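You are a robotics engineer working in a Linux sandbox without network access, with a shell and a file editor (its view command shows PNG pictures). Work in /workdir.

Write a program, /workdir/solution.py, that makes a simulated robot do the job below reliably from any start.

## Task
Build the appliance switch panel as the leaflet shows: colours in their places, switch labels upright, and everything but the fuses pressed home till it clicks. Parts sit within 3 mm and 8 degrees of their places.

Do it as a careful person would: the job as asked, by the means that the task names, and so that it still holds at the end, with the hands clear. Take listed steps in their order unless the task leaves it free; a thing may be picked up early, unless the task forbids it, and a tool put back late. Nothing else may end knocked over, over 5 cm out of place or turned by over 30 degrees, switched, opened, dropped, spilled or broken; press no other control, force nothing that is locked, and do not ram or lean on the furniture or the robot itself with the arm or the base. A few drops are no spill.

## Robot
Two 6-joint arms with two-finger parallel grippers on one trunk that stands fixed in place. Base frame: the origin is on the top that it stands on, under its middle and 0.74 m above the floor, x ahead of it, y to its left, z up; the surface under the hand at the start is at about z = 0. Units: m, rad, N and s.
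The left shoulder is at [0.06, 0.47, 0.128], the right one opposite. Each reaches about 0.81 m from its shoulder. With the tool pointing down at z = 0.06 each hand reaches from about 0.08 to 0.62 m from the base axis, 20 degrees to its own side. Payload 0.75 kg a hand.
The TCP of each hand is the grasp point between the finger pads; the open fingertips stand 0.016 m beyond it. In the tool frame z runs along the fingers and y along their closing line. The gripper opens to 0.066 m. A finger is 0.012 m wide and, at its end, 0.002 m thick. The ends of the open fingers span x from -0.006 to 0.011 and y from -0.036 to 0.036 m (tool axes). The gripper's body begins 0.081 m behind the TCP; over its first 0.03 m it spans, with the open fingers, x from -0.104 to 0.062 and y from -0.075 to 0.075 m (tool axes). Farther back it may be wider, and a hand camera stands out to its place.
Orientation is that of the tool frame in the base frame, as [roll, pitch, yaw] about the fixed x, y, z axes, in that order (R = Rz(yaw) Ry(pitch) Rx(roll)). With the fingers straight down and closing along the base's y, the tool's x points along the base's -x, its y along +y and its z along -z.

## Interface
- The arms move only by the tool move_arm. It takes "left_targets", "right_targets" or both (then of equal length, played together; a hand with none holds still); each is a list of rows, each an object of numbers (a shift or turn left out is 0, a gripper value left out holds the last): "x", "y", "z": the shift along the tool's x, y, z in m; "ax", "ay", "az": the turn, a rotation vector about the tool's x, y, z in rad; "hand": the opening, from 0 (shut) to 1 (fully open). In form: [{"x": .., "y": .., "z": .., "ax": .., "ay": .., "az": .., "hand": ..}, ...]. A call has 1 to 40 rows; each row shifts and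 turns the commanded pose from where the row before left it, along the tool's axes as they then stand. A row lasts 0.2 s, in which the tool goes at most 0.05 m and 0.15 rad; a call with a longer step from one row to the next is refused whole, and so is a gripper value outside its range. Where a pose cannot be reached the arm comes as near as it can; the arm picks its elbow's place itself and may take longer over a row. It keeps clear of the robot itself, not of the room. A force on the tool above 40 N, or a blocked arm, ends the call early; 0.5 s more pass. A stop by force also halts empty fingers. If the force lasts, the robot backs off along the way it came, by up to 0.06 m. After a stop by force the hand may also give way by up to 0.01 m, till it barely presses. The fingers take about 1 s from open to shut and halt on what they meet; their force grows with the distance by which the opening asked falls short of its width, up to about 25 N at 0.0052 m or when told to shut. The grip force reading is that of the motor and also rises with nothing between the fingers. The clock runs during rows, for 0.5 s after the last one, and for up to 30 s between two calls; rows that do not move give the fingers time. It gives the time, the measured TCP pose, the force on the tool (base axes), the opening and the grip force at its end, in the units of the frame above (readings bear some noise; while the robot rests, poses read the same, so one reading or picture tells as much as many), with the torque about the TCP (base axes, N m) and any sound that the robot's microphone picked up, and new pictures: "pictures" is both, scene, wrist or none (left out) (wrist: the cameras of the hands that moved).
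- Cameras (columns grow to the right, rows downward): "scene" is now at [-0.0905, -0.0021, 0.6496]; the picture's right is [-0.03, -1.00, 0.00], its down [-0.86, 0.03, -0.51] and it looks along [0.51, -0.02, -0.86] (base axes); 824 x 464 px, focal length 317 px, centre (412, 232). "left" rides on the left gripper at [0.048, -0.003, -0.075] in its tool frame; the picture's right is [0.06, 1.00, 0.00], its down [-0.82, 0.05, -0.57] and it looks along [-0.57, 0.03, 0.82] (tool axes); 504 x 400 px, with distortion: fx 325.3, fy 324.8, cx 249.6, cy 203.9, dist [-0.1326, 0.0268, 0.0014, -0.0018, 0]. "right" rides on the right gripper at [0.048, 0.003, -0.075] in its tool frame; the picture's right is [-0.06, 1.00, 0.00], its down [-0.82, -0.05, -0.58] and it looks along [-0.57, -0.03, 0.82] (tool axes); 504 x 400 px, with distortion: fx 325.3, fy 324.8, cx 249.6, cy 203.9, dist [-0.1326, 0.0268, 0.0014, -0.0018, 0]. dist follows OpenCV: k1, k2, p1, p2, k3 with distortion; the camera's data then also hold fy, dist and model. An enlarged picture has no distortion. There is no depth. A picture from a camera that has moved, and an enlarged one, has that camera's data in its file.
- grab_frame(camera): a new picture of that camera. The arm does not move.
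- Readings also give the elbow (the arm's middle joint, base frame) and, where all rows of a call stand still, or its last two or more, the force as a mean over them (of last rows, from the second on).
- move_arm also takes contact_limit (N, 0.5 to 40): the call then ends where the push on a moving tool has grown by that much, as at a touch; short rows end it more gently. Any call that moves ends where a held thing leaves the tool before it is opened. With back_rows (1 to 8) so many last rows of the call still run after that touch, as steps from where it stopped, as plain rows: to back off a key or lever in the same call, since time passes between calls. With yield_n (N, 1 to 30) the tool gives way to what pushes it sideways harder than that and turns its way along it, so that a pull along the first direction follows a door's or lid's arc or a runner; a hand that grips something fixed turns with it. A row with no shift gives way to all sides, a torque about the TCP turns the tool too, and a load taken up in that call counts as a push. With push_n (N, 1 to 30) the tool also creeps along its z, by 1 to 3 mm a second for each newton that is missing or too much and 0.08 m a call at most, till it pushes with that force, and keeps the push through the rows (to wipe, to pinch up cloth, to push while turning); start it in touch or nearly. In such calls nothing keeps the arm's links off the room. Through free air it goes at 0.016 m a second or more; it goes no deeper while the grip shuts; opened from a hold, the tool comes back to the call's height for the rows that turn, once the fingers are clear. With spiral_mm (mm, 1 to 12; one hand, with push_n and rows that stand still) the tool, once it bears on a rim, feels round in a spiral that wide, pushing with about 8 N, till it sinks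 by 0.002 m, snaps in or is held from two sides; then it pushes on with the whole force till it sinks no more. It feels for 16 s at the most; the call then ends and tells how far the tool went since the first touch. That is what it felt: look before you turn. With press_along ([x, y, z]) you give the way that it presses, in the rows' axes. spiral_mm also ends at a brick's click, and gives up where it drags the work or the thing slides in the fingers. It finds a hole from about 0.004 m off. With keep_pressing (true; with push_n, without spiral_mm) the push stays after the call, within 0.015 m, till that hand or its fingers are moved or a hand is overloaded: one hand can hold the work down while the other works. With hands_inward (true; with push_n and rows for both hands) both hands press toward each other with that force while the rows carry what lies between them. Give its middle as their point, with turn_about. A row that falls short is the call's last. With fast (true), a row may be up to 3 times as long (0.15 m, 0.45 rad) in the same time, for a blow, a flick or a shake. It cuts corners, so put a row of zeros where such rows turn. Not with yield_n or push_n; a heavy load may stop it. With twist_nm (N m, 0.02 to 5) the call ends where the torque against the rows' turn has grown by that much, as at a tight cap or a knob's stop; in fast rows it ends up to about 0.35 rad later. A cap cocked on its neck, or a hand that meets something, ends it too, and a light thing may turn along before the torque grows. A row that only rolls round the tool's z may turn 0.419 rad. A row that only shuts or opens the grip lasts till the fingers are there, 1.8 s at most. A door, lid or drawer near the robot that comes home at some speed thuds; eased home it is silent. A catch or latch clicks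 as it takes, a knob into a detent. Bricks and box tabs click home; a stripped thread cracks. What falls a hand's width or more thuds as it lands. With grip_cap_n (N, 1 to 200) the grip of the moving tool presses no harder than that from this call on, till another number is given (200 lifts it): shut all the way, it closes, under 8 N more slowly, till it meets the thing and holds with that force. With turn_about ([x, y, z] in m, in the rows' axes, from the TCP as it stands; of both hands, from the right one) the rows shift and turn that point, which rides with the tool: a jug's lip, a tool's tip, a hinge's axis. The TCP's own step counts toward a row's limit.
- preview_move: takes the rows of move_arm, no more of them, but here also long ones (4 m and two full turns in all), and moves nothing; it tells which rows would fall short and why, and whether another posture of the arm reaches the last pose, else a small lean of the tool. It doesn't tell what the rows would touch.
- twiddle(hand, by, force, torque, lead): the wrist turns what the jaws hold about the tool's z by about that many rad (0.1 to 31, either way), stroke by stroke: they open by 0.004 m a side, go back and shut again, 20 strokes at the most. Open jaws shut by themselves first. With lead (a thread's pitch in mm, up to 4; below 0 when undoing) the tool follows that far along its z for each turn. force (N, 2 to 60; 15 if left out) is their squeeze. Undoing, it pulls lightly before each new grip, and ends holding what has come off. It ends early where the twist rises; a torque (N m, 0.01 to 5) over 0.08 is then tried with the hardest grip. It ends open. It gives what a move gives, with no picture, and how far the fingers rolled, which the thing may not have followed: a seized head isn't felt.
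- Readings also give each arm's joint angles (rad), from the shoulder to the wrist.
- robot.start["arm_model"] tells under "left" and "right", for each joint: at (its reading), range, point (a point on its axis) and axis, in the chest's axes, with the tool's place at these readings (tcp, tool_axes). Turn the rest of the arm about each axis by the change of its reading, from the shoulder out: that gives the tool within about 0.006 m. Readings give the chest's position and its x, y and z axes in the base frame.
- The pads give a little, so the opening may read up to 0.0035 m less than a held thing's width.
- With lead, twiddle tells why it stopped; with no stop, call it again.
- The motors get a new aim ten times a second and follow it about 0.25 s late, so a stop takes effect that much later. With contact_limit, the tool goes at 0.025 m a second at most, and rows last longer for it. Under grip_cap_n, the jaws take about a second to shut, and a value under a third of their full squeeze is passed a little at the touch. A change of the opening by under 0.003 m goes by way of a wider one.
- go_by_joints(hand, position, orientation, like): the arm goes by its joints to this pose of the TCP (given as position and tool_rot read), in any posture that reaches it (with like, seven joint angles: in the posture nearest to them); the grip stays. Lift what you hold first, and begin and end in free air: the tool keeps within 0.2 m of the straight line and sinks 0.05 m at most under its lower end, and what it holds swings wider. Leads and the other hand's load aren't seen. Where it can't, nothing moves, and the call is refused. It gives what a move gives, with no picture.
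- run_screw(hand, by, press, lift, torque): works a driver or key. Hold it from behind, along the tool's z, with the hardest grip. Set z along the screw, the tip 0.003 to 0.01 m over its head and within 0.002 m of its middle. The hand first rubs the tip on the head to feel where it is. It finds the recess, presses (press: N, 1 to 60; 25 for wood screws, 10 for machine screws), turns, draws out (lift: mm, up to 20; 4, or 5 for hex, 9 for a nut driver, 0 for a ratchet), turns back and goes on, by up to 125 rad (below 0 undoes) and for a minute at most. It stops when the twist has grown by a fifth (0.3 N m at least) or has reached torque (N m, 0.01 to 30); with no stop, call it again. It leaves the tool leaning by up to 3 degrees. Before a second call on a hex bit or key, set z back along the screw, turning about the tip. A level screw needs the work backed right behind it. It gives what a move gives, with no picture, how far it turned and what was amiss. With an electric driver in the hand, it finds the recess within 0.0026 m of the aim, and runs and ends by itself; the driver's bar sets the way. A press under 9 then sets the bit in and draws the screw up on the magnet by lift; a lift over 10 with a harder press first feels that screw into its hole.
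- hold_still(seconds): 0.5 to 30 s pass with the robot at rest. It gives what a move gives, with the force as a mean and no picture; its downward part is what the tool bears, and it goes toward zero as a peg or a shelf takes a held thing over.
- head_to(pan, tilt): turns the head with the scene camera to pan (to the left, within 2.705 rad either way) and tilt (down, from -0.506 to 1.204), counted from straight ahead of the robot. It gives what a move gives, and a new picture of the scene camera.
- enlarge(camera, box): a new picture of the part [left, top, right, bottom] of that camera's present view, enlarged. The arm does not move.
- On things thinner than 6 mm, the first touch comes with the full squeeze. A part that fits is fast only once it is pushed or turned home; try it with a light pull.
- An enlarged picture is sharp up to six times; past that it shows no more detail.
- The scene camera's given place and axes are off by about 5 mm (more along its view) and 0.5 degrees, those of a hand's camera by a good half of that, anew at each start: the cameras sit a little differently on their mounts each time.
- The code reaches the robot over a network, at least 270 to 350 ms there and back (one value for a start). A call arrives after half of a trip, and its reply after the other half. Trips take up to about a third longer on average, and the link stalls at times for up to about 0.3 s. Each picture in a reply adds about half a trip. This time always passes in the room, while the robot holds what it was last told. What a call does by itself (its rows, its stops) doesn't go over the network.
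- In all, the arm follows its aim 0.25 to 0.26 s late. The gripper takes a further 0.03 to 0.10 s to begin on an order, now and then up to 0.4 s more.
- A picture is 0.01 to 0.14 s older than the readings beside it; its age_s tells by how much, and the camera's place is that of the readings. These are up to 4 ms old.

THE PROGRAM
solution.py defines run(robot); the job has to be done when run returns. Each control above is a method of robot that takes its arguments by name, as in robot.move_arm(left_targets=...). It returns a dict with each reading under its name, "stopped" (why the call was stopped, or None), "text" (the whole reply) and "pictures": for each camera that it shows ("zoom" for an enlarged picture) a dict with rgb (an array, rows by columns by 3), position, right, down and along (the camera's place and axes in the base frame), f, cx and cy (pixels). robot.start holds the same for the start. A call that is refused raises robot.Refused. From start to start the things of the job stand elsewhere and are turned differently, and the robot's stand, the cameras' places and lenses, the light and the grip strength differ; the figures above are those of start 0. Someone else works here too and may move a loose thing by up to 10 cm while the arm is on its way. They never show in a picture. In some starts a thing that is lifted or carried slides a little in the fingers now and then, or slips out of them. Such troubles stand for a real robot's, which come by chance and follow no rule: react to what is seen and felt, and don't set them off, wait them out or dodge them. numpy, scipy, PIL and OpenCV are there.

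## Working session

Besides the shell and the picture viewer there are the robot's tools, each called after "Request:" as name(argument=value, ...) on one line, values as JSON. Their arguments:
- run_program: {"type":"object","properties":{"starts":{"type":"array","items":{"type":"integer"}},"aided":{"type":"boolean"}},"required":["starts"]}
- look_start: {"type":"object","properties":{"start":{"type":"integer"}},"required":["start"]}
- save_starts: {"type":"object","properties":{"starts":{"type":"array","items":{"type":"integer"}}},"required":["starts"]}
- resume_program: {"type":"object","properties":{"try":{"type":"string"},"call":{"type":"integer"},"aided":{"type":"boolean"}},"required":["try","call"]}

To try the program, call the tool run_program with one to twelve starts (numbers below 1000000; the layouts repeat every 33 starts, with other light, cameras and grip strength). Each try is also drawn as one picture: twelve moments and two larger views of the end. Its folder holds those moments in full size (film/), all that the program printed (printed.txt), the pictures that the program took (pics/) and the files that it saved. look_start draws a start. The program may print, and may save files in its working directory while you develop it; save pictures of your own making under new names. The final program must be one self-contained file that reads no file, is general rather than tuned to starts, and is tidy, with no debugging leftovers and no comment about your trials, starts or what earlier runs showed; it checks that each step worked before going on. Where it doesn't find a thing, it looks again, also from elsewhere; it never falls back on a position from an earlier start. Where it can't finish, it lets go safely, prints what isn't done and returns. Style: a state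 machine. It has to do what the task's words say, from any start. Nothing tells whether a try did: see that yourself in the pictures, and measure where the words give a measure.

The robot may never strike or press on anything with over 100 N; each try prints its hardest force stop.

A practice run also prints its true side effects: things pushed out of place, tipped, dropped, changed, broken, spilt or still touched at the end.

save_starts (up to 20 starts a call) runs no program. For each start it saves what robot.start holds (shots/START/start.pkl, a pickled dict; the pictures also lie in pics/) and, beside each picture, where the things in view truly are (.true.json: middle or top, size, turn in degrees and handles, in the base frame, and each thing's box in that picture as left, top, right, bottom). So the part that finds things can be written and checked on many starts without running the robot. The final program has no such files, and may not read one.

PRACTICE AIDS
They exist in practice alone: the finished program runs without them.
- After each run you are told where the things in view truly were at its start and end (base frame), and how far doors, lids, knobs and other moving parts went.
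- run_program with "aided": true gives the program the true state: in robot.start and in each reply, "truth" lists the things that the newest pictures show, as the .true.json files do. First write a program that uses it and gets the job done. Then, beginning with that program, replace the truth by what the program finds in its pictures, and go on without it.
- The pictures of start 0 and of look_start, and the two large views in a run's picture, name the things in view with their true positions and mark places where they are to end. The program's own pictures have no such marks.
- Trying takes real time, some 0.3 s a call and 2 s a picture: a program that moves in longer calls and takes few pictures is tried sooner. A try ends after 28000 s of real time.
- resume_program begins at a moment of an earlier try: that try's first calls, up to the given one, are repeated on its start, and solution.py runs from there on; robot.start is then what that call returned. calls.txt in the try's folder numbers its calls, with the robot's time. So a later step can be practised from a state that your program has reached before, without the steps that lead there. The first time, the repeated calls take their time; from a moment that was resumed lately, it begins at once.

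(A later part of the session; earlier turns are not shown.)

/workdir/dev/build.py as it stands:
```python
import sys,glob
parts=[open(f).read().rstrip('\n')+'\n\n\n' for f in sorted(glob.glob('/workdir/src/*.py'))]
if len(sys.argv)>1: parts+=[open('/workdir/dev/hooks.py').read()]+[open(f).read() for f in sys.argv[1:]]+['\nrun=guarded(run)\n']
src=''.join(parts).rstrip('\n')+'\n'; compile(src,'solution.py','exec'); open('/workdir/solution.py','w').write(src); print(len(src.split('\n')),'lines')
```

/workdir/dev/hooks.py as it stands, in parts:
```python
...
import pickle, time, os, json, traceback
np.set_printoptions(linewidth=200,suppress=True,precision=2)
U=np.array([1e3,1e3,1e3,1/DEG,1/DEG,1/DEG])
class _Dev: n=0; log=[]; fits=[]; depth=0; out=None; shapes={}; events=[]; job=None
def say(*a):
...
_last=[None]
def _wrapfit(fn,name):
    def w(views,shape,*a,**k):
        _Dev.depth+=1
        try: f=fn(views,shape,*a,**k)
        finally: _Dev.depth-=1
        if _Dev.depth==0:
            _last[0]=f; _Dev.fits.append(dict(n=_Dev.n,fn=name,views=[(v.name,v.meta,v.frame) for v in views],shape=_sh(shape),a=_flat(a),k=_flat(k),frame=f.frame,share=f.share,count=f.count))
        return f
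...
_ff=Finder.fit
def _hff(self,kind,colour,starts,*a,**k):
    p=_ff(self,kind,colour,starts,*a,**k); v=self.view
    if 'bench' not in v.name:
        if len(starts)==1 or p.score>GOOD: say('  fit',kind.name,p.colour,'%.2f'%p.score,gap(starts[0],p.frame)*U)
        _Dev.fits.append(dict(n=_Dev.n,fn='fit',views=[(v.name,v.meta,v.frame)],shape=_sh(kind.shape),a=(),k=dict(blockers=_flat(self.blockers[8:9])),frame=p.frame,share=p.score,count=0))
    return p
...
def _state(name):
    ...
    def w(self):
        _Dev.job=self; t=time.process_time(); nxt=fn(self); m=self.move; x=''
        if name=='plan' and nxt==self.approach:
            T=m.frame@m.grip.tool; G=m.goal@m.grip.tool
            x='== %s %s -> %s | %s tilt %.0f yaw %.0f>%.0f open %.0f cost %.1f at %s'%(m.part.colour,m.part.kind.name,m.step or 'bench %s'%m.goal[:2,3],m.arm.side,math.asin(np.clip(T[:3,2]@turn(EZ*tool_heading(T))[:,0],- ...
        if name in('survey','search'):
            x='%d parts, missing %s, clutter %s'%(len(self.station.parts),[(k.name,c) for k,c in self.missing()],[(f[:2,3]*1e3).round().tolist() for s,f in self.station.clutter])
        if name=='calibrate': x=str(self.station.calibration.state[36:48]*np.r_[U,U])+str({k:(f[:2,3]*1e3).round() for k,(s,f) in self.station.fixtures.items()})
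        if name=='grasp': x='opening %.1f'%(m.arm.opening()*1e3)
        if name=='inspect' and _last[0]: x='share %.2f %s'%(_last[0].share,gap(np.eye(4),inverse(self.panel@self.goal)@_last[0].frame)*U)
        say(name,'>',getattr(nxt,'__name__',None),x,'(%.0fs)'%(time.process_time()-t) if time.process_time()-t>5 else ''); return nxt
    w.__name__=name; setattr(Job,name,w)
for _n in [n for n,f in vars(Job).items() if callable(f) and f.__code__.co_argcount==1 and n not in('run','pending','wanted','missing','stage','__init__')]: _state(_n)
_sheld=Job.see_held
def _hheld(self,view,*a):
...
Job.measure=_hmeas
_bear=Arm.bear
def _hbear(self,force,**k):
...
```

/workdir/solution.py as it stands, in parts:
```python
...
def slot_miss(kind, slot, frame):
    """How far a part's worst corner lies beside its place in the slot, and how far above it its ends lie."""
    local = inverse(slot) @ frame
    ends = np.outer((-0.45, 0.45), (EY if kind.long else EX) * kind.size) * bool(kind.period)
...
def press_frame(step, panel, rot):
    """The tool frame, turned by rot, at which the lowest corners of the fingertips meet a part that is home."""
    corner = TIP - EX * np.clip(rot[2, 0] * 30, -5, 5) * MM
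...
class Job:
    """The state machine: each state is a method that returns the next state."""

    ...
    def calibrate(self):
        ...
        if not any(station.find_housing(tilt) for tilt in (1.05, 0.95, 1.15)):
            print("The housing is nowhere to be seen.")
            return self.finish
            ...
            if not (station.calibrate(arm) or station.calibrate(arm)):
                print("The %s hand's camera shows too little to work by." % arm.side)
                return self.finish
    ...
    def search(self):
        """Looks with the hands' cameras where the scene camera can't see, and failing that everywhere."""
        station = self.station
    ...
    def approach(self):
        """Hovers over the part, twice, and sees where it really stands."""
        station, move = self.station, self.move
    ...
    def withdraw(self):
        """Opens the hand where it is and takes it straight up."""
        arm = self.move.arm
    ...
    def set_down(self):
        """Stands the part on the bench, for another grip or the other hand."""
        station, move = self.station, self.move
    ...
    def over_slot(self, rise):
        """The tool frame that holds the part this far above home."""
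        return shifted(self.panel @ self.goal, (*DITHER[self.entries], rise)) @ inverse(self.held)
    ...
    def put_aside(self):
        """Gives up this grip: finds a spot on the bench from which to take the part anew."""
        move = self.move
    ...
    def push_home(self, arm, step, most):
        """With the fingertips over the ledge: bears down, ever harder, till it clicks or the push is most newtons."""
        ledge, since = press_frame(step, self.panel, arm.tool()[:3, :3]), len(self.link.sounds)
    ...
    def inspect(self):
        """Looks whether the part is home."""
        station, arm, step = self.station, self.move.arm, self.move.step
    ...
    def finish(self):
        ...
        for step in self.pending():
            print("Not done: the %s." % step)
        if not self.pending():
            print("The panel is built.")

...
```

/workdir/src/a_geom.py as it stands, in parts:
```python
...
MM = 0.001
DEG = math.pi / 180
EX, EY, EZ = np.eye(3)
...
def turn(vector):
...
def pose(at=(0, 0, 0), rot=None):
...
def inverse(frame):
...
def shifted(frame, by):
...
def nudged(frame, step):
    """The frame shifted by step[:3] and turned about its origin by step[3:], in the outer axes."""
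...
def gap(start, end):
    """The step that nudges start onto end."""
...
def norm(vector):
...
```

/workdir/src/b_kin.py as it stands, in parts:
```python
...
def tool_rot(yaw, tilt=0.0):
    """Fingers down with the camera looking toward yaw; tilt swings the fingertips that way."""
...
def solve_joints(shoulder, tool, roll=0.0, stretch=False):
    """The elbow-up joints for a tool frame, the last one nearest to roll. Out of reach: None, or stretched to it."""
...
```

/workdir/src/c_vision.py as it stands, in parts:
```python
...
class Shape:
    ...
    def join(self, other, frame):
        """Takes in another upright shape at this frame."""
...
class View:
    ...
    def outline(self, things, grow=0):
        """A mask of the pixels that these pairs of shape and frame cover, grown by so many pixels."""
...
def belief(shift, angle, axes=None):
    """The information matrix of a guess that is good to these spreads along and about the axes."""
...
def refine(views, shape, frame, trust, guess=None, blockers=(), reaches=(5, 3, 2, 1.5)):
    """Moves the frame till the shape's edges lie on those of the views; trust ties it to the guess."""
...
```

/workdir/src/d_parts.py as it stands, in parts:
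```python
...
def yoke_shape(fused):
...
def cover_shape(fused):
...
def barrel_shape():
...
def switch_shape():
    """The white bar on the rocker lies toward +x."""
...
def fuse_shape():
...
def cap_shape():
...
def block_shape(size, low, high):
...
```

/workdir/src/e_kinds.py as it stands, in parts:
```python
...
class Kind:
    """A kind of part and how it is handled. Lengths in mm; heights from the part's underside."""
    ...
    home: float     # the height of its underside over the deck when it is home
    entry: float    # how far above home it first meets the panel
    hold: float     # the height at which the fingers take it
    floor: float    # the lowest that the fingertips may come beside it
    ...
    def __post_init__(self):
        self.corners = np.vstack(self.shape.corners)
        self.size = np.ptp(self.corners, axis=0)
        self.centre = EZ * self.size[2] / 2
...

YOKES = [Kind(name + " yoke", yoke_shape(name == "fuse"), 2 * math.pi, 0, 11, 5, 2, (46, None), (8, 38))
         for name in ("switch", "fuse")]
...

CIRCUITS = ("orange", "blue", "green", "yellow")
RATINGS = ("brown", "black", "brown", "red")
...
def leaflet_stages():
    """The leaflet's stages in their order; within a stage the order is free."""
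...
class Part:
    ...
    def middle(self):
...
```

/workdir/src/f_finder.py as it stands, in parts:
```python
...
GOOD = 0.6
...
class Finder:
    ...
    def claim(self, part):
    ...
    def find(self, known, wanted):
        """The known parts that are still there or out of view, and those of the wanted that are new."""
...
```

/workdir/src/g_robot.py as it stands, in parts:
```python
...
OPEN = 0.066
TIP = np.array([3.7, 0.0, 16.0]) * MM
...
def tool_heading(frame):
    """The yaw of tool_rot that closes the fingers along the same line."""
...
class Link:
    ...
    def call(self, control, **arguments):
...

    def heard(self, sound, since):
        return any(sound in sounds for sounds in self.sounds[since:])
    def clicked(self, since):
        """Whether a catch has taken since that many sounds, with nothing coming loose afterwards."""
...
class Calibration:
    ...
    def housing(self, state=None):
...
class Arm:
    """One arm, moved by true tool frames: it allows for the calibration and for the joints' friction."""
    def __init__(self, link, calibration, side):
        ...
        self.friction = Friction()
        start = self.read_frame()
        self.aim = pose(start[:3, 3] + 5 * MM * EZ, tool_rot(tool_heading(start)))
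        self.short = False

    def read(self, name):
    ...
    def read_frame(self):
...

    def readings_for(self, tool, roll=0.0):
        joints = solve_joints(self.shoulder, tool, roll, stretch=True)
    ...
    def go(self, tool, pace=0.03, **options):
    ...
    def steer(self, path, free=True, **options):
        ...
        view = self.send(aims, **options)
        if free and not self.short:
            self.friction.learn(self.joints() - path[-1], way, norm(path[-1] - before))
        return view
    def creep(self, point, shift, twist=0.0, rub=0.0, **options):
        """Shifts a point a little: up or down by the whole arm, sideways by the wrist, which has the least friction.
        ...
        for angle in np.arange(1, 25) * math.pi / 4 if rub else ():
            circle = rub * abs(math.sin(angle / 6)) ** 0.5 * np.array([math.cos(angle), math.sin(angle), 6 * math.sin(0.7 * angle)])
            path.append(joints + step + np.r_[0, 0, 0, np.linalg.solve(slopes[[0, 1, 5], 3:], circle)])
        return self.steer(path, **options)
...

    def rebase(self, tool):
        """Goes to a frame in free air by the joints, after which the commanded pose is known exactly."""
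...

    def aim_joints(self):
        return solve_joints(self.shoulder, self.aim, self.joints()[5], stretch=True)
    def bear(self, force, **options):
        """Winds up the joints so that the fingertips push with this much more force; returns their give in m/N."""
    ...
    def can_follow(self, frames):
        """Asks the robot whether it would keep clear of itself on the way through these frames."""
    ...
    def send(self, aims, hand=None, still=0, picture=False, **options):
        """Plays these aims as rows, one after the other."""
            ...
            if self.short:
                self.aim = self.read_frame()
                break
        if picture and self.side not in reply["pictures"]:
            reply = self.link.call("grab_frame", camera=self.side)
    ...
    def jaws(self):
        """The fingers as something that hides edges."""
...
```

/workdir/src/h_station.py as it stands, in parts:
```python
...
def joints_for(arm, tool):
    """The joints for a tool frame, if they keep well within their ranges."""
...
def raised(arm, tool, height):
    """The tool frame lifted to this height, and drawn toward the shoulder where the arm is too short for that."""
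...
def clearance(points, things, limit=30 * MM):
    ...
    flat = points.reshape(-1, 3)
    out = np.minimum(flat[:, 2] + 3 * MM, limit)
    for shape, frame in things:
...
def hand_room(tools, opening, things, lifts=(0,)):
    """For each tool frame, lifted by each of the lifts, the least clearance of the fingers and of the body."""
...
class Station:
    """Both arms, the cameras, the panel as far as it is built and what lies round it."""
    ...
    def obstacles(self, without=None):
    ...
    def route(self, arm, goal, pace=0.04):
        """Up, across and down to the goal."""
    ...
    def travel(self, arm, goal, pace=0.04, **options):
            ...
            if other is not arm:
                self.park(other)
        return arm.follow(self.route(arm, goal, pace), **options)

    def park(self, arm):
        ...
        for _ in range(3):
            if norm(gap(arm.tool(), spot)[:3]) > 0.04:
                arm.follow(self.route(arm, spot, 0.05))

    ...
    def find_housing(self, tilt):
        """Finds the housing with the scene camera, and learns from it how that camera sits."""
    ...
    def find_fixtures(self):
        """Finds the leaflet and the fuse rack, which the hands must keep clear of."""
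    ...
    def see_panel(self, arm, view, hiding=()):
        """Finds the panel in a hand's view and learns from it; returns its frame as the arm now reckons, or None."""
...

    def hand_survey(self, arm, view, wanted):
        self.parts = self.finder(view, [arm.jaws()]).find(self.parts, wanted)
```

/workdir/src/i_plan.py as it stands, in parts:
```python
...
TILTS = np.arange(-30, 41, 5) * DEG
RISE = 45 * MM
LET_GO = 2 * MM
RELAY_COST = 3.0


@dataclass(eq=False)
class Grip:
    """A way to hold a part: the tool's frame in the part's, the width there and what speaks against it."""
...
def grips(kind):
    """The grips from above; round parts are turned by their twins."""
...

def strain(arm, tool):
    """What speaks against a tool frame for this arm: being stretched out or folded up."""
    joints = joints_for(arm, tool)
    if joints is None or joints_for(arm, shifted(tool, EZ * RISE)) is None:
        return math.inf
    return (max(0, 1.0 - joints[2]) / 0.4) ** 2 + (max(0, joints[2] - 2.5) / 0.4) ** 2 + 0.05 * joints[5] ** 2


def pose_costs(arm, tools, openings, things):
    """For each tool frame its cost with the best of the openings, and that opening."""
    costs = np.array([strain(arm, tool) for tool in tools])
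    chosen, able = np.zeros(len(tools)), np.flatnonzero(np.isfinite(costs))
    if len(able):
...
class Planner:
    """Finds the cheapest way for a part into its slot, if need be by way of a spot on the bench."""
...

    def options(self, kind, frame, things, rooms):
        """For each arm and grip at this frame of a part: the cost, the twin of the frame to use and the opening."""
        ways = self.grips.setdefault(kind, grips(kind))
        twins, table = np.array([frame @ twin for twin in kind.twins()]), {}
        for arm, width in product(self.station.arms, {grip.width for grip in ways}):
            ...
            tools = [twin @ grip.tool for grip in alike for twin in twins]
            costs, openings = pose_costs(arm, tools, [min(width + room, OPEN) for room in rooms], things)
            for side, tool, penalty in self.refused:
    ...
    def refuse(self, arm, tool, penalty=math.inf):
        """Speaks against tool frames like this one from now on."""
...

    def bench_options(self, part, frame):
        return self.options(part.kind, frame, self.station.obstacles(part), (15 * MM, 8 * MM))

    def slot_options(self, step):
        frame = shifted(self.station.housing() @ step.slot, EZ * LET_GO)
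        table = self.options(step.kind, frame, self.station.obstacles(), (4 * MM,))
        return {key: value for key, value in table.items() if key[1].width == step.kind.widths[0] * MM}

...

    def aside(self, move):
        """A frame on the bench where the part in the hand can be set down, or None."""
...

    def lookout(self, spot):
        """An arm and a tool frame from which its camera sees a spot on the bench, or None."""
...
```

View /workdir/start0/pics/000_scene.png

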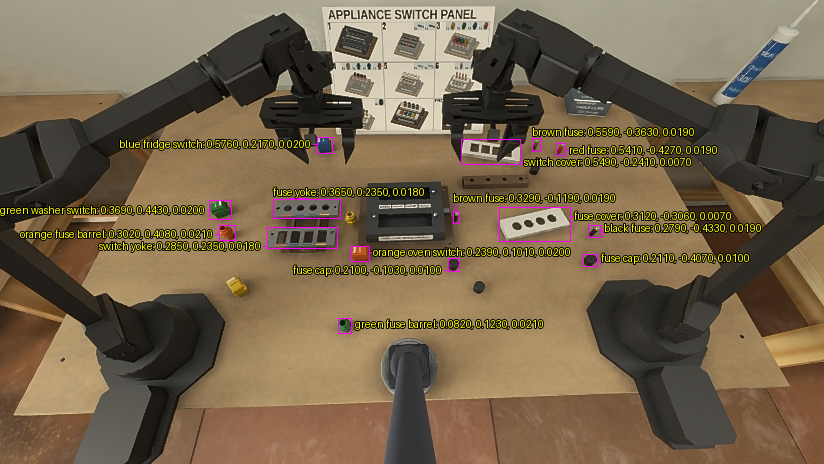

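```bash
cd /workdir; cp -r src dev/src_before_014
python3 - <<'E'
import re
def sub(f,a,b,n=1):
    s=open(f).read(); assert s.count(a)>=1,(f,a); open(f,'w').write(s.replace(a,b) if n==0 else s.replace(a,b,n))
f='src/g_robot.py'
sub(f,'''        start = self.read_frame()
        self.aim = pose(start[:3, 3] + 5 * MM * EZ, tool_rot(tool_heading(start)))
        self.short = False
''','''        self.aim = self.read_frame()
        self.exact = self.short = False
''')
sub(f,'''        if free and not self.short:
''','''        if free and self.exact:
''')
s=open(f).read()
a=s.index('    def rebase(self, tool):'); b=s.index('    def aim_joints(self):')
s=s[:a]+'''    def rebase(self):
        """After a stop the commanded pose is uncertain; going by the joints, in free air, makes it known again."""
        if not self.exact:
            aim = shifted(self.read_frame(), EZ * 5 * MM)
            reply = self.link.attempt("go_by_joints", hand=self.side, position=aim[:3, 3].tolist(),
                                      orientation=Rotation.from_matrix(aim[:3, :3]).as_euler("xyz").tolist(),
                                      like=list(self.read("joint angles")))
            if reply:
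                self.exact = not reply["stopped"]
                self.aim = aim if self.exact else self.read_frame()

'''+s[b:]
open(f,'w').write(s)
sub(f,'''                self.aim = self.read_frame()
                break
''','''                self.aim, self.exact = self.read_frame(), False
                break
''')
sub(f,'''    def heard(self, sound, since):''','''    def attempt(self, control, **arguments):
        """A call that may be refused, which gives None."""
        try:
            return self.call(control, **arguments)
        except self.robot.Refused:
            return None

    def heard(self, sound, since):''')
sub(f,'''            circle = rub * abs(math.sin(angle / 6)) ** 0.5 * np.array([math.cos(angle), math.sin(angle), 6 * math.sin(0.7 * angle)])
''','''            radius = rub * abs(math.sin(angle / 6)) ** 0.5
            circle = radius * np.array([math.cos(angle), math.sin(angle), 9 * math.sin(0.7 * angle)])
''')
sub(f,'''    def readings_for(self''','''    def tip(self):
        return carry(self.tool(), TIP)

    def readings_for(self''')

f='src/e_kinds.py'
sub(f,'''    entry: float    # how far above home it first meets the panel
''','''    way_in: tuple   # how far above home it first meets the panel, enters its fit and is let go
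''')
sub(f,'''        self.corners = np.vstack(self.shape.corners)
''','''        self.entry, self.mouth, self.loose = np.array(self.way_in) * MM
        self.corners = np.vstack(self.shape.corners)
''')
s=open(f).read()
a=s.index('YOKES = ['); b=s.index('CIRCUITS =')
s=s[:a]+'''YOKES = [Kind(name + " yoke", yoke_shape(name == "fuse"), 2 * math.pi, 0, (11, 11, 6), 4.5, 0, (46, None), (8, 38))
         for name in ("switch", "fuse")]
COVERS = [Kind(name + " cover", cover_shape(name == "fuse"), math.pi, 0.5, (17, 10.5, 6), 8, 3, (52, None), (13, 43))
          for name in ("switch", "fuse")]
SWITCH = Kind("switch", switch_shape(), 2 * math.pi, -14, (22, 22, 14), 32, 26.5, (32.2, 22.1), (24, 33.8))
BARREL = Kind("barrel", barrel_shape(), 0, -14, (22, 22, 15), 32, 26.5, (21, None), (24, 22.6))
FUSE = Kind("fuse", fuse_shape(), 0, 1, (26, 26, 18), 31, 25, (10, None), (38, 3))
CAP = Kind("cap", cap_shape(), 0, 22, (19, 5, 3.3), 13, 7, (22, None), (20, 8))

'''+s[b:]
open(f,'w').write(s)

f='src/h_station.py'
sub(f,'''                self.park(other)
        return arm.follow''','''                self.park(other)
        arm.rebase()
        return arm.follow''')
sub(f,'''            if norm(gap(arm.tool(), spot)[:3]) > 0.04:
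''','''            arm.rebase()
            if norm(gap(arm.tool(), spot)[:3]) > 0.04:
''')
sub(f,'''    def hand_survey(self, arm, view, wanted):
        self.parts = self.finder(view, [arm.jaws()]).find(self.parts, wanted)
''','''    def hand_survey(self, arm, view, spot, wanted):
        """Looks over the bench round a spot with a hand's camera."""
        finder = self.finder(view, [arm.jaws()])
        far = [part for part in self.parts if norm(part.middle() - spot) > 0.1]
        finder.free &= view.outline([(block_shape(220, 0, 45), pose(spot))])
        for part in far:
            finder.claim(part)
        near = [part for part in self.parts if part not in far]
        self.parts = far + finder.find(near, wanted - Counter((part.kind, part.colour) for part in far))
''')
sub(f,"np.minimum(flat[:, 2] + 3 * MM, limit)","np.minimum(flat[:, 2] + 5 * MM, limit)")

f='src/i_plan.py'
sub(f,"LET_GO = 2 * MM\n","")
sub(f,'''def strain(arm, tool):
    """What speaks against a tool frame for this arm: being stretched out or folded up."""
    joints = joints_for(arm, tool)
    if joints is None or joints_for(arm, shifted(tool, EZ * RISE)) is None:
        return math.inf
    return (max(0, 1.0 - joints[2]) / 0.4) ** 2 + (max(0, joints[2] - 2.5) / 0.4) ** 2 + 0.05 * joints[5] ** 2


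def pose_costs(arm, tools, openings, things):
    """For each tool frame its cost with the best of the openings, and that opening."""
    costs = np.array([strain(arm, tool) for tool in tools])
''','''def strain(arm, tool, bent):
    """What speaks against a tool frame for this arm: being folded up, or stretched out near the least elbow angle."""
    joints = joints_for(arm, tool)
    if joints is None or joints[2] < bent or joints_for(arm, shifted(tool, EZ * RISE)) is None:
        return math.inf
    return (max(0, bent + 0.4 - joints[2]) / 0.3) ** 2 + (max(0, joints[2] - 2.5) / 0.4) ** 2 + 0.05 * joints[5] ** 2


def pose_costs(arm, tools, openings, things, bent):
    """For each tool frame its cost with the best of the openings, and that opening."""
    costs = np.array([strain(arm, tool, bent) for tool in tools])
''')
sub(f,"RELAY_COST = 3.0\n","RELAY_COST = 3.0\nBENCH_BEND, PANEL_BEND = 0.62, 0.85\n")
sub(f,'''    def options(self, kind, frame, things, rooms):
        """For each arm and grip at this frame of a part: the cost, the twin of the frame to use and the opening."""
        ways = self.grips.setdefault(kind, grips(kind))
''','''    def options(self, kind, frame, things, rooms, bent, ways):
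        """For each arm and grip at this frame of a part: the cost, the twin of the frame to use and the opening."""
        ways = ways or self.grips.setdefault(kind, grips(kind))
''')
sub(f,"[min(width + room, OPEN) for room in rooms], things)","[min(width + room, OPEN) for room in rooms], things, bent)")
sub(f,'''    def bench_options(self, part, frame):
        return self.options(part.kind, frame, self.station.obstacles(part), (15 * MM, 8 * MM))
''','''    def bench_options(self, part, frame, ways=None):
        return self.options(part.kind, frame, self.station.obstacles(part), (15 * MM, 8 * MM), BENCH_BEND, ways)
''')
sub(f,'''        frame = shifted(self.station.housing() @ step.slot, EZ * LET_GO)
        table = self.options(step.kind, frame, self.station.obstacles(), (4 * MM,))
''','''        frame = shifted(self.station.housing() @ step.slot, EZ * OVER_HOME)
        table = self.options(step.kind, frame, self.station.obstacles(), (4 * MM,), PANEL_BEND, None)
''')
sub(f,"RISE = 45 * MM\n","RISE = 45 * MM\nOVER_HOME = 4 * MM\n")
s=open(f).read()
a=s.index('    def aside(self, move):'); b=s.index('    def lookout(self')
s=s[:a]+'''    def aside(self, move, held):
        """The best frame on the bench for setting down the part as it now sits in the hand, or None."""
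        grip, options = Grip(inverse(held), move.grip.width, 0.0), []
        for frame in self.spots(move.part):
            cost, twin, _ = self.bench_options(move.part, frame, [grip]).get((move.arm, grip), (math.inf, None, None))
            options.append((cost + 0.05 * len(options), twin))
        return min(options, key=lambda option: option[0], default=(0, None))[1]

'''+s[b:]
open(f,'w').write(s)
E
cat > src/j_job.py <<'E'
# ---------------------------------------------------------------- the job

MOST_TRIES = 12
MOST_ENTRIES = 4
PUSHES = (15, 20, 25, 28)


def slot_miss(kind, slot, frame):
    """How far a part's worst corner lies beside its place in the slot, and how far above it its ends lie."""
    local = inverse(slot) @ frame
    ends = np.outer((-0.45, 0.45), (EY if kind.long else EX) * kind.size) * bool(kind.period)
    off = carry(local, ends) - ends
    return np.linalg.norm(off[:, :2], axis=1).max(), off[:, 2].max()


def press_frame(kind, home, rot):
    """The tool frame, turned by rot, at which the lowest corners of the fingertips meet a part that is home."""
    corner = TIP - EX * np.clip(rot[2, 0] * 30, -5, 5) * MM
    return pose(carry(home, EZ * kind.ledge[0] * MM) - rot @ corner, rot)


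def gripped(tool, frame, grip):
    """A part's frame in the tool's once the fingers have shut on it and squared it up between them."""
    held, planned = inverse(tool) @ frame, inverse(grip.tool)
    miss = gap(planned, held)
    return nudged(planned, miss * (1, 0, 1, 0, 1, 0))


class Job:
    """The state machine: each state is a method that returns the next state."""

    def __init__(self, robot):
        self.station = Station(robot)
        self.link, self.planner = self.station.link, Planner(self.station)
        self.stages, self.built, self.tries = leaflet_stages(), [], Counter()
        self.searched = 0
        self.move = self.held = self.panel = self.slot = None
        self.entries = self.presses = self.since = self.audited = 0

    def run(self):
        state = self.calibrate
        while state:
            state = state()

    def pending(self):
        return [step for stage in self.stages for step in stage if step not in self.built]

    def wanted(self):
        return Counter((step.kind, step.colour) for step in self.pending())

    def missing(self):
        return self.wanted() - Counter((part.kind, part.colour) for part in self.station.parts)

    def home(self):
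        return self.panel @ self.slot

    # finding out what to do

    def calibrate(self):
        station = self.station
        for arm in station.arms:
            station.park(arm)
        if not any(station.find_housing(tilt) for tilt in (1.05, 0.95, 1.15)):
            print("The housing is nowhere to be seen.")
            return self.finish
        station.find_fixtures()
        for arm in station.arms:
            if not (station.calibrate(arm) or station.calibrate(arm)):
                print("The %s hand's camera shows too little to work by." % arm.side)
                return self.finish
        station.find_fixtures()
        return self.survey

    def survey(self):
        if not self.pending():
            return self.finish
        self.station.survey(self.wanted())
        return self.search if self.missing() and not self.searched else self.plan

    def search(self):
        """Looks with the hands' cameras where the scene camera can't see, and failing that everywhere."""
        station = self.station
        x, y, _ = station.housing()[:3, 3]
        spots = [(x + 0.11, y + 0.05), (x + 0.11, y - 0.05)]
        if self.searched:
            spots += list(product(np.arange(0.08, 0.7, 0.14), np.arange(-0.6, 0.55, 0.16)))
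        self.searched += 1
        for spot in np.column_stack([spots, np.zeros(len(spots))]):
            way = self.planner.lookout(spot) if self.missing() else None
            if way:
                view = station.travel(*way, hand=OPEN, still=1, picture=True)
                station.hand_survey(way[0], view, spot, self.wanted())
        return self.plan

    def plan(self):
        stage = next(steps for steps in ([step for step in stage if step not in self.built] for stage in self.stages) if steps)
        for step in sorted((step for step in stage if self.tries[step] < MOST_TRIES), key=lambda step: self.tries[step]):
            parts = [part for part in self.station.parts if part.kind is step.kind and part.colour in (step.colour, None)]
            moves = [move for move in (self.planner.plan(part, step) for part in parts) if move]
            if moves:
                self.tries[step] += 1
                self.move = min(moves, key=lambda move: move.cost + 5 * (move.part.colour is None))
                return self.approach
        return self.search if self.searched < 3 else self.finish

    # taking a part

    def approach(self):
        """Hovers over the part, twice, and sees where it really stands."""
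        station, move = self.station, self.move
        arm, part = move.arm, move.part
        top = carry(move.frame, part.kind.corners)[:, 2].max()
        over = top - carry(move.frame @ move.grip.tool, TIP)[2]
        if not arm.can_follow(station.route(arm, move.frame @ move.grip.tool)):
            self.planner.refuse(arm, move.frame @ move.grip.tool)
            return self.plan
        for rise, reach in ((over + 30 * MM, 18 * MM), (over + 7 * MM, 4 * MM)):
            tool = move.frame @ move.grip.tool
            goal, options = raised(arm, tool, tool[2, 3] + rise), dict(hand=move.opening, still=1, picture=True)
            view = station.travel(arm, goal, **options) if reach > 5 * MM else arm.go(goal, 0.015, **options)
            others = [(other.kind.shape, other.frame) for other in station.parts if other is not part]
            seen = station.finder(view, [arm.jaws(), *others]).fit(
                part.kind, part.colour, [move.frame], reach, 3 * MM, 0.7 * DEG)
            if seen.score < GOOD - 0.1 or arm.short:
                self.planner.refuse(arm, tool, 2.0)
                return self.withdraw
            moved, move.frame = norm(seen.middle() - carry(move.frame, part.kind.centre)), seen.frame
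            if moved > 8 * MM or seen.colour not in (part.colour, None):
                part.frame, part.colour = seen.frame, seen.colour
                return self.plan
        return self.grasp

    def grasp(self):
        move = self.move
        arm, tool = move.arm, move.frame @ move.grip.tool
        arm.go(shifted(tool, EZ * 0.5 * MM), 0.008, free=False)
        for count in range(5):
            miss = carry(tool, TIP) - arm.tip()
            worst = max(norm(miss[:2]), abs(miss[2]))
            if worst < (1.4 + 0.4 * count) * MM or worst > 7 * MM or arm.short or count == 4:
                break
            arm.creep(arm.tip(), miss * (1, 1, abs(miss[2]) > 1.4 * MM), free=False)
        if worst > 3.2 * MM or arm.short:
            self.planner.refuse(arm, tool, 3.0)
            return self.withdraw
        held = gripped(arm.tool(), move.frame, move.grip)
        arm.send([], hand=0, still=1)
        if not -3.5 * MM < arm.opening() - move.grip.width < 2 * MM:
            self.planner.refuse(arm, tool, 1.0)
            return self.withdraw
        self.held, self.entries = held, 0
        view = arm.go(raised(arm, arm.tool(), tool[2, 3] + 25 * MM), 0.01, still=1, picture=True)
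        if not self.see_held(view, fresh=True):
            return self.withdraw
        return self.carry if move.step else self.set_down

    def see_held(self, view, fresh=False):
        """Tells whether the part is still in the fingers; its pose there changes only where the view clearly asks for it."""
        arm, shape = self.move.arm, self.move.part.kind.shape
        if arm.opening() < 4 * MM:
            return False
        tool = arm.tool()
        guess, axes = tool @ self.held, tool[:3, :3]
        blockers = [(*arm.jaws(), 0.8 * MM), (self.station.panel, self.station.housing(), -0.5 * MM)]
        firm = (np.array([0.8, 0.8, 0.8]) * MM, np.array([0.7, 1.0, 1.0]) * DEG) if fresh else (0.2 * MM, 0.2 * DEG)
        best = refine([view], shape, guess, belief(*firm, axes), None, blockers, (5, 3, 2, 1.5) if fresh else (2, 1.5))
        if fresh and best.share > 0.5:
            self.held = inverse(tool) @ best.frame
        pivots = [tool @ pose(TIP * 0.8, turn(EY * angle * DEG)) @ pose(-TIP * 0.8) @ self.held for angle in range(-30, 31, 5)]
        for enough, play, swing, reach, starts, depths in ((0.9, 2, 3, 10, None, (0,)),
                                                           (0.7, 8, 20, 40, pivots, (-4 * MM, 0, 4 * MM, 8 * MM))):
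            if best.share < enough:
                trust = belief(np.array([play, 1, play]) * MM, np.array([1, swing, 1.5]) * DEG, axes)
                fit = search([view], shape, guess, trust, reach, blockers, depths=depths, starts=starts, keep=len(depths))
                if fit.share > max(best.share + 0.1, 0.55):
                    best, self.held = fit, inverse(tool) @ fit.frame
        return True

    def withdraw(self):
        """Opens the hand where it is and takes it straight up."""
        arm = self.move.arm
        if arm.opening() < self.move.grip.width + 5 * MM:
            arm.send([], hand=min(self.move.grip.width + 8 * MM, OPEN), still=1)
        arm.go(raised(arm, arm.tool(), arm.tool()[2, 3] + 40 * MM), 0.012, free=False)
        self.searched = 0
        return self.survey

    def put_aside(self):
        """Gives up this grip: finds a spot on the bench from which to take the part anew."""
        move = self.move
        self.planner.refuse(move.arm, move.goal @ move.grip.tool, 2.0)
        move.goal, move.step = self.planner.aside(move, self.held), None
        if move.goal is None:
            move.goal = move.frame
        return self.set_down

    def set_down(self):
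        """Stands the part on the bench, for another grip or the other hand."""
        station, move = self.station, self.move
        arm, kind = move.arm, move.part.kind
        for count, rise in enumerate((25 * MM, 10 * MM)):
            tool = shifted(move.goal, EZ * rise) @ inverse(self.held)
            if not self.can_take(tool):
                tool = pose(shifted(move.goal, EZ * rise)[:3, 3] - (move.goal @ move.grip.tool)[:3, :3] @ self.held[:3, 3],
                            (move.goal @ move.grip.tool)[:3, :3])
            options = dict(still=1, picture=True)
            view = arm.go(tool, 0.008, **options) if count else station.travel(arm, tool, 0.03, **options)
            if not self.see_held(view):
                return self.withdraw
        for _ in range(8):
            points = carry(arm.tool() @ self.held, kind.corners)
            height = points[:, 2].min() - carry(move.goal, kind.corners)[:, 2].min()
            before = arm.tip()[2]
            arm.creep(arm.tip(), -EZ * np.clip(height + 2.5 * MM, 2.5 * MM, 6 * MM), free=False)
            if arm.short or height < 2 * MM and before - arm.tip()[2] < 0.7 * MM:
                break
        move.part.frame = shifted(move.goal, ((arm.tool() @ self.held)[:3, 3] - move.goal[:3, 3]) * (1, 1, 0))
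        return self.withdraw

    def can_take(self, tool):
        """Whether the arm can hold the part at this tool frame without touching anything."""
        arm = self.move.arm
        fingers, body = hand_room(tool, arm.opening(), self.station.obstacles(self.move.part))
        return joints_for(arm, tool) is not None and fingers[0] > 0 and body[0] > 4 * MM

    # putting it in

    def see_slot(self, view, frame):
        """Sees the panel past the part, which is at this frame."""
        panel = self.station.see_panel(self.move.arm, view, [(self.move.part.kind.shape, frame)])
        self.panel = self.station.housing() if panel is None else panel

    def measure(self, view):
        """Sees the held part and the panel; tells whether the part is still in the fingers."""
        if not self.see_held(view):
            return False
        self.see_slot(view, self.move.arm.tool() @ self.held)
        return True

    def over_slot(self, rise):
        """The tool frame that holds the part this far above home."""
        return shifted(self.home(), EZ * rise) @ inverse(self.held)

    def offset(self):
        """The step from home to where the readings put the held part."""
        return gap(self.home(), self.move.arm.tool() @ self.held)

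    def carry(self):
        station, move = self.station, self.move
        self.panel = station.housing()
        self.slot = inverse(self.panel) @ shifted(move.goal, -EZ * OVER_HOME)
        if not self.can_take(self.over_slot(move.part.kind.loose)):
            return self.put_aside
        view = station.travel(move.arm, self.over_slot(move.part.kind.entry + 22 * MM), 0.03, still=1, picture=True)
        return self.align if self.measure(view) else self.withdraw

    def align(self):
        """Holds the part square over its slot, till a look shows that it has stayed put in the fingers."""
        arm, kind = self.move.arm, self.move.part.kind
        arm.rebase()
        for rise in (10, 8, 7):
            if not self.can_take(self.over_slot(kind.loose)):
                break
            if not self.measure(arm.go(self.over_slot(kind.entry + rise * MM), 0.006, still=1, picture=True)):
                return self.withdraw
            off = self.offset()
            if norm(off[:2]) < 4 * MM and norm(off[3:5]) < 1.3 * DEG and not arm.short:
                self.since = len(self.link.sounds)
                return self.insert
        return self.put_aside

    def insert(self):
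        """Lowers the part in short steps with a light push; where it hangs, it is rubbed round the rim."""
        arm, kind = self.move.arm, self.move.part.kind
        stalls = 0
        for _ in range(24):
            off, point = self.offset(), (arm.tool() @ self.held)[:3, 3]
            inside = off[2] < kind.mouth - 3 * MM
            if off[2] < kind.loose or stalls > (1 if inside else 5) or arm.short or self.link.heard("snap", self.since):
                break
            drop = max(4 * MM, (2.5 + 0.5 * stalls) * arm.give(point))
            drop = min(drop, off[2] - kind.loose + (2.5 + 0.7 * stalls) * MM)
            back = -off * (not inside)
            arm.creep(point, np.r_[back[:2], -drop], back[5] * (kind.period > 0), (0.5 + 0.5 * stalls) * MM * (stalls > 0),
                      free=off[2] - drop > kind.entry + 3 * MM, still=1)
            stalls = stalls + 1 if off[2] - self.offset()[2] < 1.2 * MM else 0
        if not self.measure(arm.send([], still=1, picture=True)):
            return self.inspect
        beside, above = slot_miss(kind, self.home(), arm.tool() @ self.held)
        if beside < 3 * MM and above < kind.mouth - 1.5 * MM or self.link.heard("snap", self.since):
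            return self.release
        self.entries += 1
        arm.creep(arm.tip(), EZ * (kind.entry + 14 * MM - self.offset()[2]), free=False)
        return self.align if self.entries < MOST_ENTRIES else self.put_aside

    def release(self):
        """Lets go of the part in its fit, and brings the fingertips over its ledge."""
        arm, kind = self.move.arm, self.move.part.kind
        opening, self.presses = kind.ledge[1] * MM, 0
        if opening > self.move.grip.width:
            arm.send([], hand=opening, still=1)
            return self.press
        arm.send([], hand=self.move.grip.width + 6 * MM, still=1)
        if kind is FUSE:
            return self.inspect
        tool, ledge = arm.tool(), press_frame(kind, self.home(), arm.tool()[:3, :3])
        arm.go(shifted(tool, EZ * (ledge[2, 3] + 13 * MM - tool[2, 3])), 0.006, free=False)
        arm.go(shifted(ledge, EZ * 11 * MM), 0.01, hand=opening, still=4)
        return self.press

    def push_home(self, arm, kind, home, most):
        """With the fingertips over the ledge: bears down, ever harder, till it clicks or the push is most newtons."""
        ledge, since = press_frame(kind, home, arm.tool()[:3, :3]), len(self.link.sounds)
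        level = carry(ledge, TIP)[2]
        arm.go(shifted(ledge, EZ * 1.5 * MM), 0.003, free=False, still=1)
        for rub in (0, 1 * MM, 1.5 * MM, 2 * MM, 2.5 * MM):
            if arm.tip()[2] < level + 3.2 * MM or self.link.clicked(since) or arm.short:
                break
            arm.creep(arm.tip(), -EZ * max(4 * MM, 4 * arm.give(arm.tip())), 0.0, rub, free=False, still=1)
        rest, push = arm.aim, 0.0
        for _ in range(12):
            height = arm.tip()[2]
            if self.link.clicked(since) or arm.short or push > most or height < level - 3 * MM:
                break
            give = arm.bear(-3 * EZ, still=1)
            push = max(push + 3 - (height - arm.tip()[2]) / give, 0)
        if not arm.short:
            arm.send([rest])
        if kind in (SWITCH, BARREL):
            arm.send([], hand=arm.opening() + 6 * MM)
        arm.creep(arm.tip(), EZ * 8 * MM, free=False)

    def press(self):
        kind = self.move.part.kind
        self.push_home(self.move.arm, kind, self.home(), 2 if kind is FUSE else PUSHES[self.presses])
        self.presses += 1
        return self.inspect

    def inspect(self):
        """Looks whether the part is home."""
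        station, arm, step = self.station, self.move.arm, self.move.step
        kind, tool = step.kind, arm.tool()
        ledge = press_frame(kind, self.home(), tool[:3, :3])
        top = carry(self.home(), EZ * kind.size[2])[2]
        arm.go(raised(arm, tool, tool[2, 3] + max(top + 14 * MM - arm.tip()[2], 10 * MM)), 0.008, free=False)
        arm.rebase()
        view = arm.send([], hand=OPEN, picture=True)
        self.see_slot(view, self.home())
        home = self.home()
        blockers = [(*arm.jaws(), 0.8 * MM), (station.panel, self.panel, -0.5 * MM)]
        fit = search([view], kind.shape, home, belief((1 * MM, 1 * MM, 4 * MM), 2 * DEG), 10, blockers)
        beside, above = slot_miss(kind, home, fit.frame)
        there = fit.share > 0.5 and beside < 2.5 * MM and above < 2.5 * MM
        if there and (kind is FUSE or self.link.clicked(self.since) or self.presses >= len(PUSHES)):
            self.built.append(step)
            station.parts.remove(self.move.part)
            station.panel.join(kind.shape, self.slot)
            return self.audit
        if self.presses < len(PUSHES) and (fit.share > 0.5 or self.link.clicked(self.since)):
            ledge = press_frame(kind, home, tool[:3, :3])
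            opening = kind.ledge[1] * MM
            arm.go(shifted(ledge, EZ * (top + 12 * MM - carry(ledge, TIP)[2])), 0.01,
                   hand=opening + 5 * MM * (kind in (SWITCH, BARREL)), still=4)
            arm.go(shifted(ledge, EZ * 7 * MM), 0.006, free=False)
            arm.send([], hand=opening, still=1)
            return self.press
        return self.withdraw

    def audit(self):
        return self.survey

    def finish(self):
        for arm in self.station.arms:
            self.station.park(arm)
        for step in self.pending():
            print("Not done: the %s." % step)
        if not self.pending():
            print("The panel is built.")


def run(robot):
    Job(robot).run()
E
sed -i 's/def carry(self):/def bring(self):/; s/return self.carry if/return self.bring if/' src/j_job.py
python3 - <<'E'
f='/workdir/dev/hooks.py'; s=open(f).read()
s=s.replace("not in('run','pending','wanted','missing','stage','__init__')","not in('run','pending','wanted','missing','stage','__init__','home','offset')")
s=s.replace("inverse(self.panel@self.goal)@_last[0].frame","inverse(self.home())@_last[0].frame")
s=s.replace("if name=='grasp': x='opening %.1f'%(m.arm.opening()*1e3)","if name=='grasp': x='opening %.1f'%(m.arm.opening()*1e3)+(' held %s'%(gap(inverse(m.grip.tool),self.held)*U) if nxt!=self.withdraw else '')")
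s=s.replace("_Dev.job=self; t=","_Dev.job=self; _Dev.state=name; t=")
s=s.replace("tool_heading(T)/DEG,tool_heading(G)/DEG,m.opening*1e3,m.cost,(m.frame[:3,3]*1e3).round())","tool_heading(T)/DEG,tool_heading(G)/DEG,m.opening*1e3,m.cost,(m.frame[:3,3]*1e3).round())+' elb %.2f %.2f'%(solve_joints(m.arm.shoulder,T)[2],solve_joints(m.arm.shoulder,G)[2])")
a=s.index('_sheld=Job.see_held'); b=s.index('_bear=Arm.bear')
s=s[:a]+'''refine=_wrapfit(refine,'refine')
_sheld=Job.see_held
def _hheld(self,view,**k):
    h=self.held; n=len(_Dev.fits); r=_sheld(self,view,**k); d=gap(h,self.held)*U; self._hs=' '.join('%.2f'%f['share'] for f in _Dev.fits[n:])
    if k or not r or norm(d)>1e-6: say('  held',r,self._hs,d)
    return r
Job.see_held=_hheld
_meas=Job.measure
def _hmeas(self,view):
    f=_meas(self,view)
    if f: say('  rel',self._hs,'| %.2f'%_last[0].share,self.offset()*U,'F',np.array(self.move.arm.read('contact_force')).round())
    return f
Job.measure=_hmeas
_creep=Arm.creep
def _hcreep(self,point,shift,twist=0.,rub=0.,**k):
    a=self.tip(); v=_creep(self,point,shift,twist,rub,**k); J=_Dev.job
    say('  creep',np.asarray(shift)*1e3,'rub %.1f'%(rub*1e3) if rub else '','>',(self.tip()-a)*1e3,*(('rel',(J.offset()*U)[[0,1,2,5]]) if _Dev.state=='insert' else ()),'F',np.array(self.read('contact_force')).round()); return v
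Arm.creep=_hcreep
'''+s[b:]
s=s.replace("precision=2","precision=1")
s=s.replace("if _Dev.depth==0:\n","if _Dev.depth==0 and not(name=='refine' and _Dev.infit):\n").replace("job=None","job=None; infit=False; state=''")
s=s.replace("    p=_ff(self,kind,colour,starts,*a,**k); v=self.view","    _Dev.infit=True; p=_ff(self,kind,colour,starts,*a,**k); _Dev.infit=False; v=self.view")
open(f,'w').write(s)
E
cat dev/c5.py | head -40; python3 dev/build.py dev/none.py; sed -n 60,90p dev/vt.py
```

```text
exec(open('/workdir/dev/vt.py').read())
import time
class FakeArm(Arm):
    def __init__(s,side): s.side=side; s.shoulder=SH[side]
def station(s):
    st=Station.__new__(Station); st.calibration=Calibration(); st.arms=[FakeArm('left'),FakeArm('right')]; st.panel=housing_shape(); st.clutter=[]
    T=things(s); y=np.mean([t['centre'][:2] for t in T if 'yoke' in t['name']],0); H=y+(.015,-.235); st.calibration.state[36:38]=H
    st.fixtures={'l':(leaflet_shape(),flat_pose(H[0]+.27,.02)),'f':(fuse_rack_shape(),flat_pose(H[0]+.1,H[1]-.235)),'y':(yoke_rack_shape(),flat_pose(*y))}
    K={k.name:k for k in YOKES+COVERS}; st.parts=[]
    for t in T:
        n=t['name']; k=K.get(n) or (SWITCH if n.endswith('switch') else BARREL if 'barrel' in n else CAP if 'cap' in n else FUSE)
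        c='grey' if 'yoke' in n else 'white' if 'cover' in n else 'black' if 'cap' in n else n.split()[0]
        st.parts.append(Part(k,c,flat_pose(*t['centre'][:2],t['foot_top_z'][0],(t['yaw']+90)*DEG)))
    return st
def show(m):
    T=m.frame@m.grip.tool; return '%s t%.0f s%.0f c%.1f'%(m.arm.side[0],math.asin(T[:3,2]@turn(EZ*tool_heading(T))[:,0])/DEG,(m.grip.tool[1,3]-0)*1e3 if m.part.kind.long else 0,m.cost)
for s in map(int,sys.argv[1:]):
    st=station(s); P=Planner(st); out=[]; t0=time.time()
    for step in sum(leaflet_stages(),[]):
        c=[p for p in st.parts if p.kind is step.kind and p.colour==step.colour]
        if c:
            p=c[0]; txt=step.kind.name.split()[-1][:3]+':'
            for hop in range(3):
                m=P.plan(p,step)
                if m is None: txt+='NONE'; break
                txt+=show(m)
                if m.step: break
                txt+='>'; p.frame=m.goal
            st.parts.remove(p); out.append(txt)
        st.panel.join(step.kind.shape,step.slot)
    print(s,st.housing()[:2,3].round(2),round(time.time()-t0),' | '.join(out),flush=True)
2135 lines
def rpose(d,a): return pose(d[a+'_position'],Rotation.from_euler('xyz',d[a+'_tool_rot']).as_matrix())
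def rjoints(d,a): return np.array(d[a+'_joint angles'])[[0,1,3,4,5,6]]*([-1,1,1,-1,1,-1] if a=='left' else 1)
np.set_printoptions(linewidth=200,suppress=True,precision=3)
def runpics(run):
    "pairs of (log entry, camera name, View) in order"
    d=glob.glob(f'/workdir/runs/{run}*')[0]; L=loadlog(run)
    fs=sorted(glob.glob(d+'/pics/*.png'),key=lambda f:int(f.split('/')[-1].split('_')[0])); out=[]; i=0
    groups={}
    for f in fs: groups.setdefault(int(f.split('/')[-1].split('_')[0]),[]).append(f)
    ents=[e for e in L if e['pics']]; last=None; k=0; keys=sorted(groups)
    for e in L:
        if 'left_position' in e: last=e
        if e['pics']:
            for f in groups[keys[k]]:
                cam=f.split('_')[-1][:-4]; out.append((e,last,cam,f))
            k+=1
    return out
def fview(f,e,cam):
    p=dict(e['pics'][cam]); p['rgb']=np.array(Image.open(f).convert('RGB')); return View(p,camframe(p))
def scat(x,y,c=None,title='',w=300,h=260):
    x=np.array(x,float);y=np.array(y,float); im=np.full((h,w,3),255,np.uint8)
    if len(x)==0: return im
    x0,x1,y0,y1=x.min(),x.max()+1e-9,y.min(),y.max()+1e-9
    tp=lambda a,b:(int(10+(a-x0)/(x1-x0)*(w-20)),int(h-22-(b-y0)/(y1-y0)*(h-44)))
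    cv2.line(im,tp(x0,0),tp(x1,0),(190,190,190)); cv2.line(im,tp(0,y0),tp(0,y1),(190,190,190))
    for i in range(len(x)): cv2.circle(im,tp(x[i],y[i]),2,(0,0,0) if c is None else [(0,0,255),(255,0,0),(0,160,0),(200,140,0)][int(c[i])],-1)
    cv2.putText(im,f'{title} y {y0:.3g}..{y1:.3g}',(3,12),0,.42,(0,0,0)); cv2.putText(im,f'x {x0:.3g}..{x1:.3g}',(3,h-4),0,.42,(0,0,0)); cv2.rectangle(im,(0,0),(w-1,h-1),(0,0,0))
    return im
def grav(sh,q):
    T,P,A=links(sh,q); tau=np.zeros(6)
    for m,c,first in((.8,(P[1]+P[2])/2,1),(.6,(P[2]+P[3])/2,2),(.2,P[4],2),(.9,P[4]+.08*T[:3,2],5)):
```

```bash
cd /workdir; python3 - <<'E'
f='src/j_job.py'; s=open(f).read()
s=s.replace('''                self.planner.refuse(arm, tool, 2.0)
                return self.withdraw
            moved,''','''                self.planner.refuse(arm, tool, 2.0)
                if reach > 5 * MM:
                    station.parts.remove(part)
                return self.withdraw
            moved,''')
open(f,'w').write(s)
E
python3 dev/build.py dev/none.py; (timeout 500 python3 dev/c5.py 0 1 2 3 > /tmp/a.txt &  timeout 500 python3 dev/c5.py 10 11 12 13 > /tmp/b.txt; wait); cat /tmp/a.txt /tmp/b.txt
```

```text
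2137 lines
0 [0.34 0.  ] 4 yok:l t5 s-3 c0.6 | yok:l t15 s-0 c1.1 | swi:l t5 s0 c0.1 | swi:l t10 s0 c0.1 | swi:l t10 s0 c0.5 | bar:l t10 s0 c0.0 | bar:l t20 s0 c0.4 | bar:r t15 s0 c0.2 | cov:r t10 s2 c0.2 | cov:r t15 s0 c0.7 | fus:r t25 s0 c2.2 | fus:r t20 s0 c2.0 | fus:r t15 s0 c1.3 | fus:r t10 s0 c1.0 | cap:l t15 s0 c0.2 | cap:r t20 s0 c0.8
1 [ 0.34 -0.1 ] 4 yok:r t25 s-2 c1.7 | yok:r t35 s-5 c3.0 | swi:r t10 s0 c0.8 | swi:r t10 s0 c0.1 | swi:r t5 s0 c0.3 | bar:r t30 s0 c1.1 | bar:l t30 s0 c1.6 | bar:l t35 s0 c3.0 | cov:r t5 s3 c0.2 | cov:r t0 s4 c0.4 | fus:r t5 s0 c0.9 | fus:r t-10 s0 c1.4 | fus:r t5 s0 c0.8 | fus:r t5 s0 c0.8 | cap:r t5 s0 c0.1 | cap:r t5 s0 c0.0
2 [0.34 0.06] 4 yok:l t0 s-4 c0.5 | yok:l t5 s-3 c0.6 | swi:l t25 s0 c1.4 | swi:l t5 s0 c0.1 | swi:l t5 s0 c0.1 | bar:l t5 s0 c0.0 | bar:l t5 s0 c0.0 | bar:l t10 s0 c0.1 | cov:r t15 s-22 c0.6 | cov:r t25 s-24 c2.4 | fus:r t35 s0 c3.5 | fus:r t30 s0 c3.0 | fus:l t15 s0 c1.5 | fus:r t15 s0 c1.7 | cap:r t35 s0 c2.2 | cap:r t30 s0 c1.3
3 [ 0.34 -0.1 ] 5 yok:r t25 s-24 c1.9 | yok:r t20 s-45 c2.7 | swi:l t20 s0 c0.7 | swi:l t25 s0 c1.1 | swi:r t25 s0 c1.0 | bar:l t25 s0 c1.2 | bar:l t30 s0 c1.7 | bar:r t5 s0 c0.0 | cov:r t0 s4 c0.3 | cov:r t5 s3 c0.2 | fus:r t5 s0 c0.9 | fus:r t5 s0 c1.3 | fus:r t5 s0 c0.8 | fus:r t5 s0 c0.8 | cap:r t10 s0 c0.0 | cap:r t5 s0 c0.0
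10 [ 0.29 -0.15] 5 yok:r t10 s2 c0.6 | yok:r t15 s0 c1.1 | swi:l t25 s0 c1.0 | swi:l t30 s0 c1.9 | swi:l t40 s0 c2.9 | bar:r t30 s0 c1.3 | bar:r t10 s0 c0.0 | bar:l t5 s0 c3.0>r t5 s0 c0.0 | cov:r t0 s26 c0.7 | cov:r t5 s3 c0.2 | fus:r t5 s0 c0.8 | fus:r t5 s0 c0.9 | fus:r t5 s0 c0.8 | fus:r t5 s0 c0.8 | cap:r t5 s0 c0.2 | cap:r t5 s0 c0.0
11 [ 0.24 -0.1 ] 5 yok:r t20 s-1 c1.1 | yok:r t25 s-2 c1.5 | swi:l t10 s0 c0.1 | swi:r t5 s0 c0.1 | swi:r t10 s0 c0.1 | bar:l t15 s0 c0.3 | bar:l t20 s0 c0.7 | bar:l t30 s0 c1.5 | cov:r t5 s3 c0.2 | cov:r t5 s3 c0.2 | fus:r t5 s0 c0.8 | fus:r t5 s0 c0.8 | fus:r t5 s0 c0.8 | fus:r t5 s0 c0.8 | cap:r t0 s0 c0.1 | cap:r t0 s0 c0.1
12 [0.34 0.  ] 5 yok:l t5 s-3 c0.6 | yok:l t15 s-0 c1.1 | swi:l t10 s0 c0.2 | swi:l t5 s0 c0.3 | swi:l t10 s0 c0.2 | bar:l t10 s0 c0.0 | bar:l t15 s0 c0.2 | bar:l t20 s0 c0.6 | cov:r t5 s3 c0.3 | cov:r t15 s-22 c1.0 | fus:r t25 s0 c2.2 | fus:l t20 s0 c2.0 | fus:r t15 s0 c1.3 | fus:r t10 s0 c1.0 | cap:r t25 s0 c2.3 | cap:r t20 s0 c0.5
13 [0.24 0.  ] 5 yok:l t0 s-4 c0.5 | yok:l t5 s-3 c0.5 | swi:l t-5 s0 c1.1 | swi:r t5 s0 c0.1 | swi:l t5 s0 c0.4 | bar:l t5 s0 c0.0 | bar:l t5 s0 c0.0 | bar:l t15 s0 c0.6 | cov:r t10 s-20 c0.8 | cov:r t5 s3 c0.1 | fus:l t5 s0 c1.0 | fus:r t10 s0 c1.0 | fus:r t5 s0 c0.8 | fus:r t5 s0 c0.8 | cap:r t15 s0 c0.3 | cap:r t10 s0 c0.1
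```

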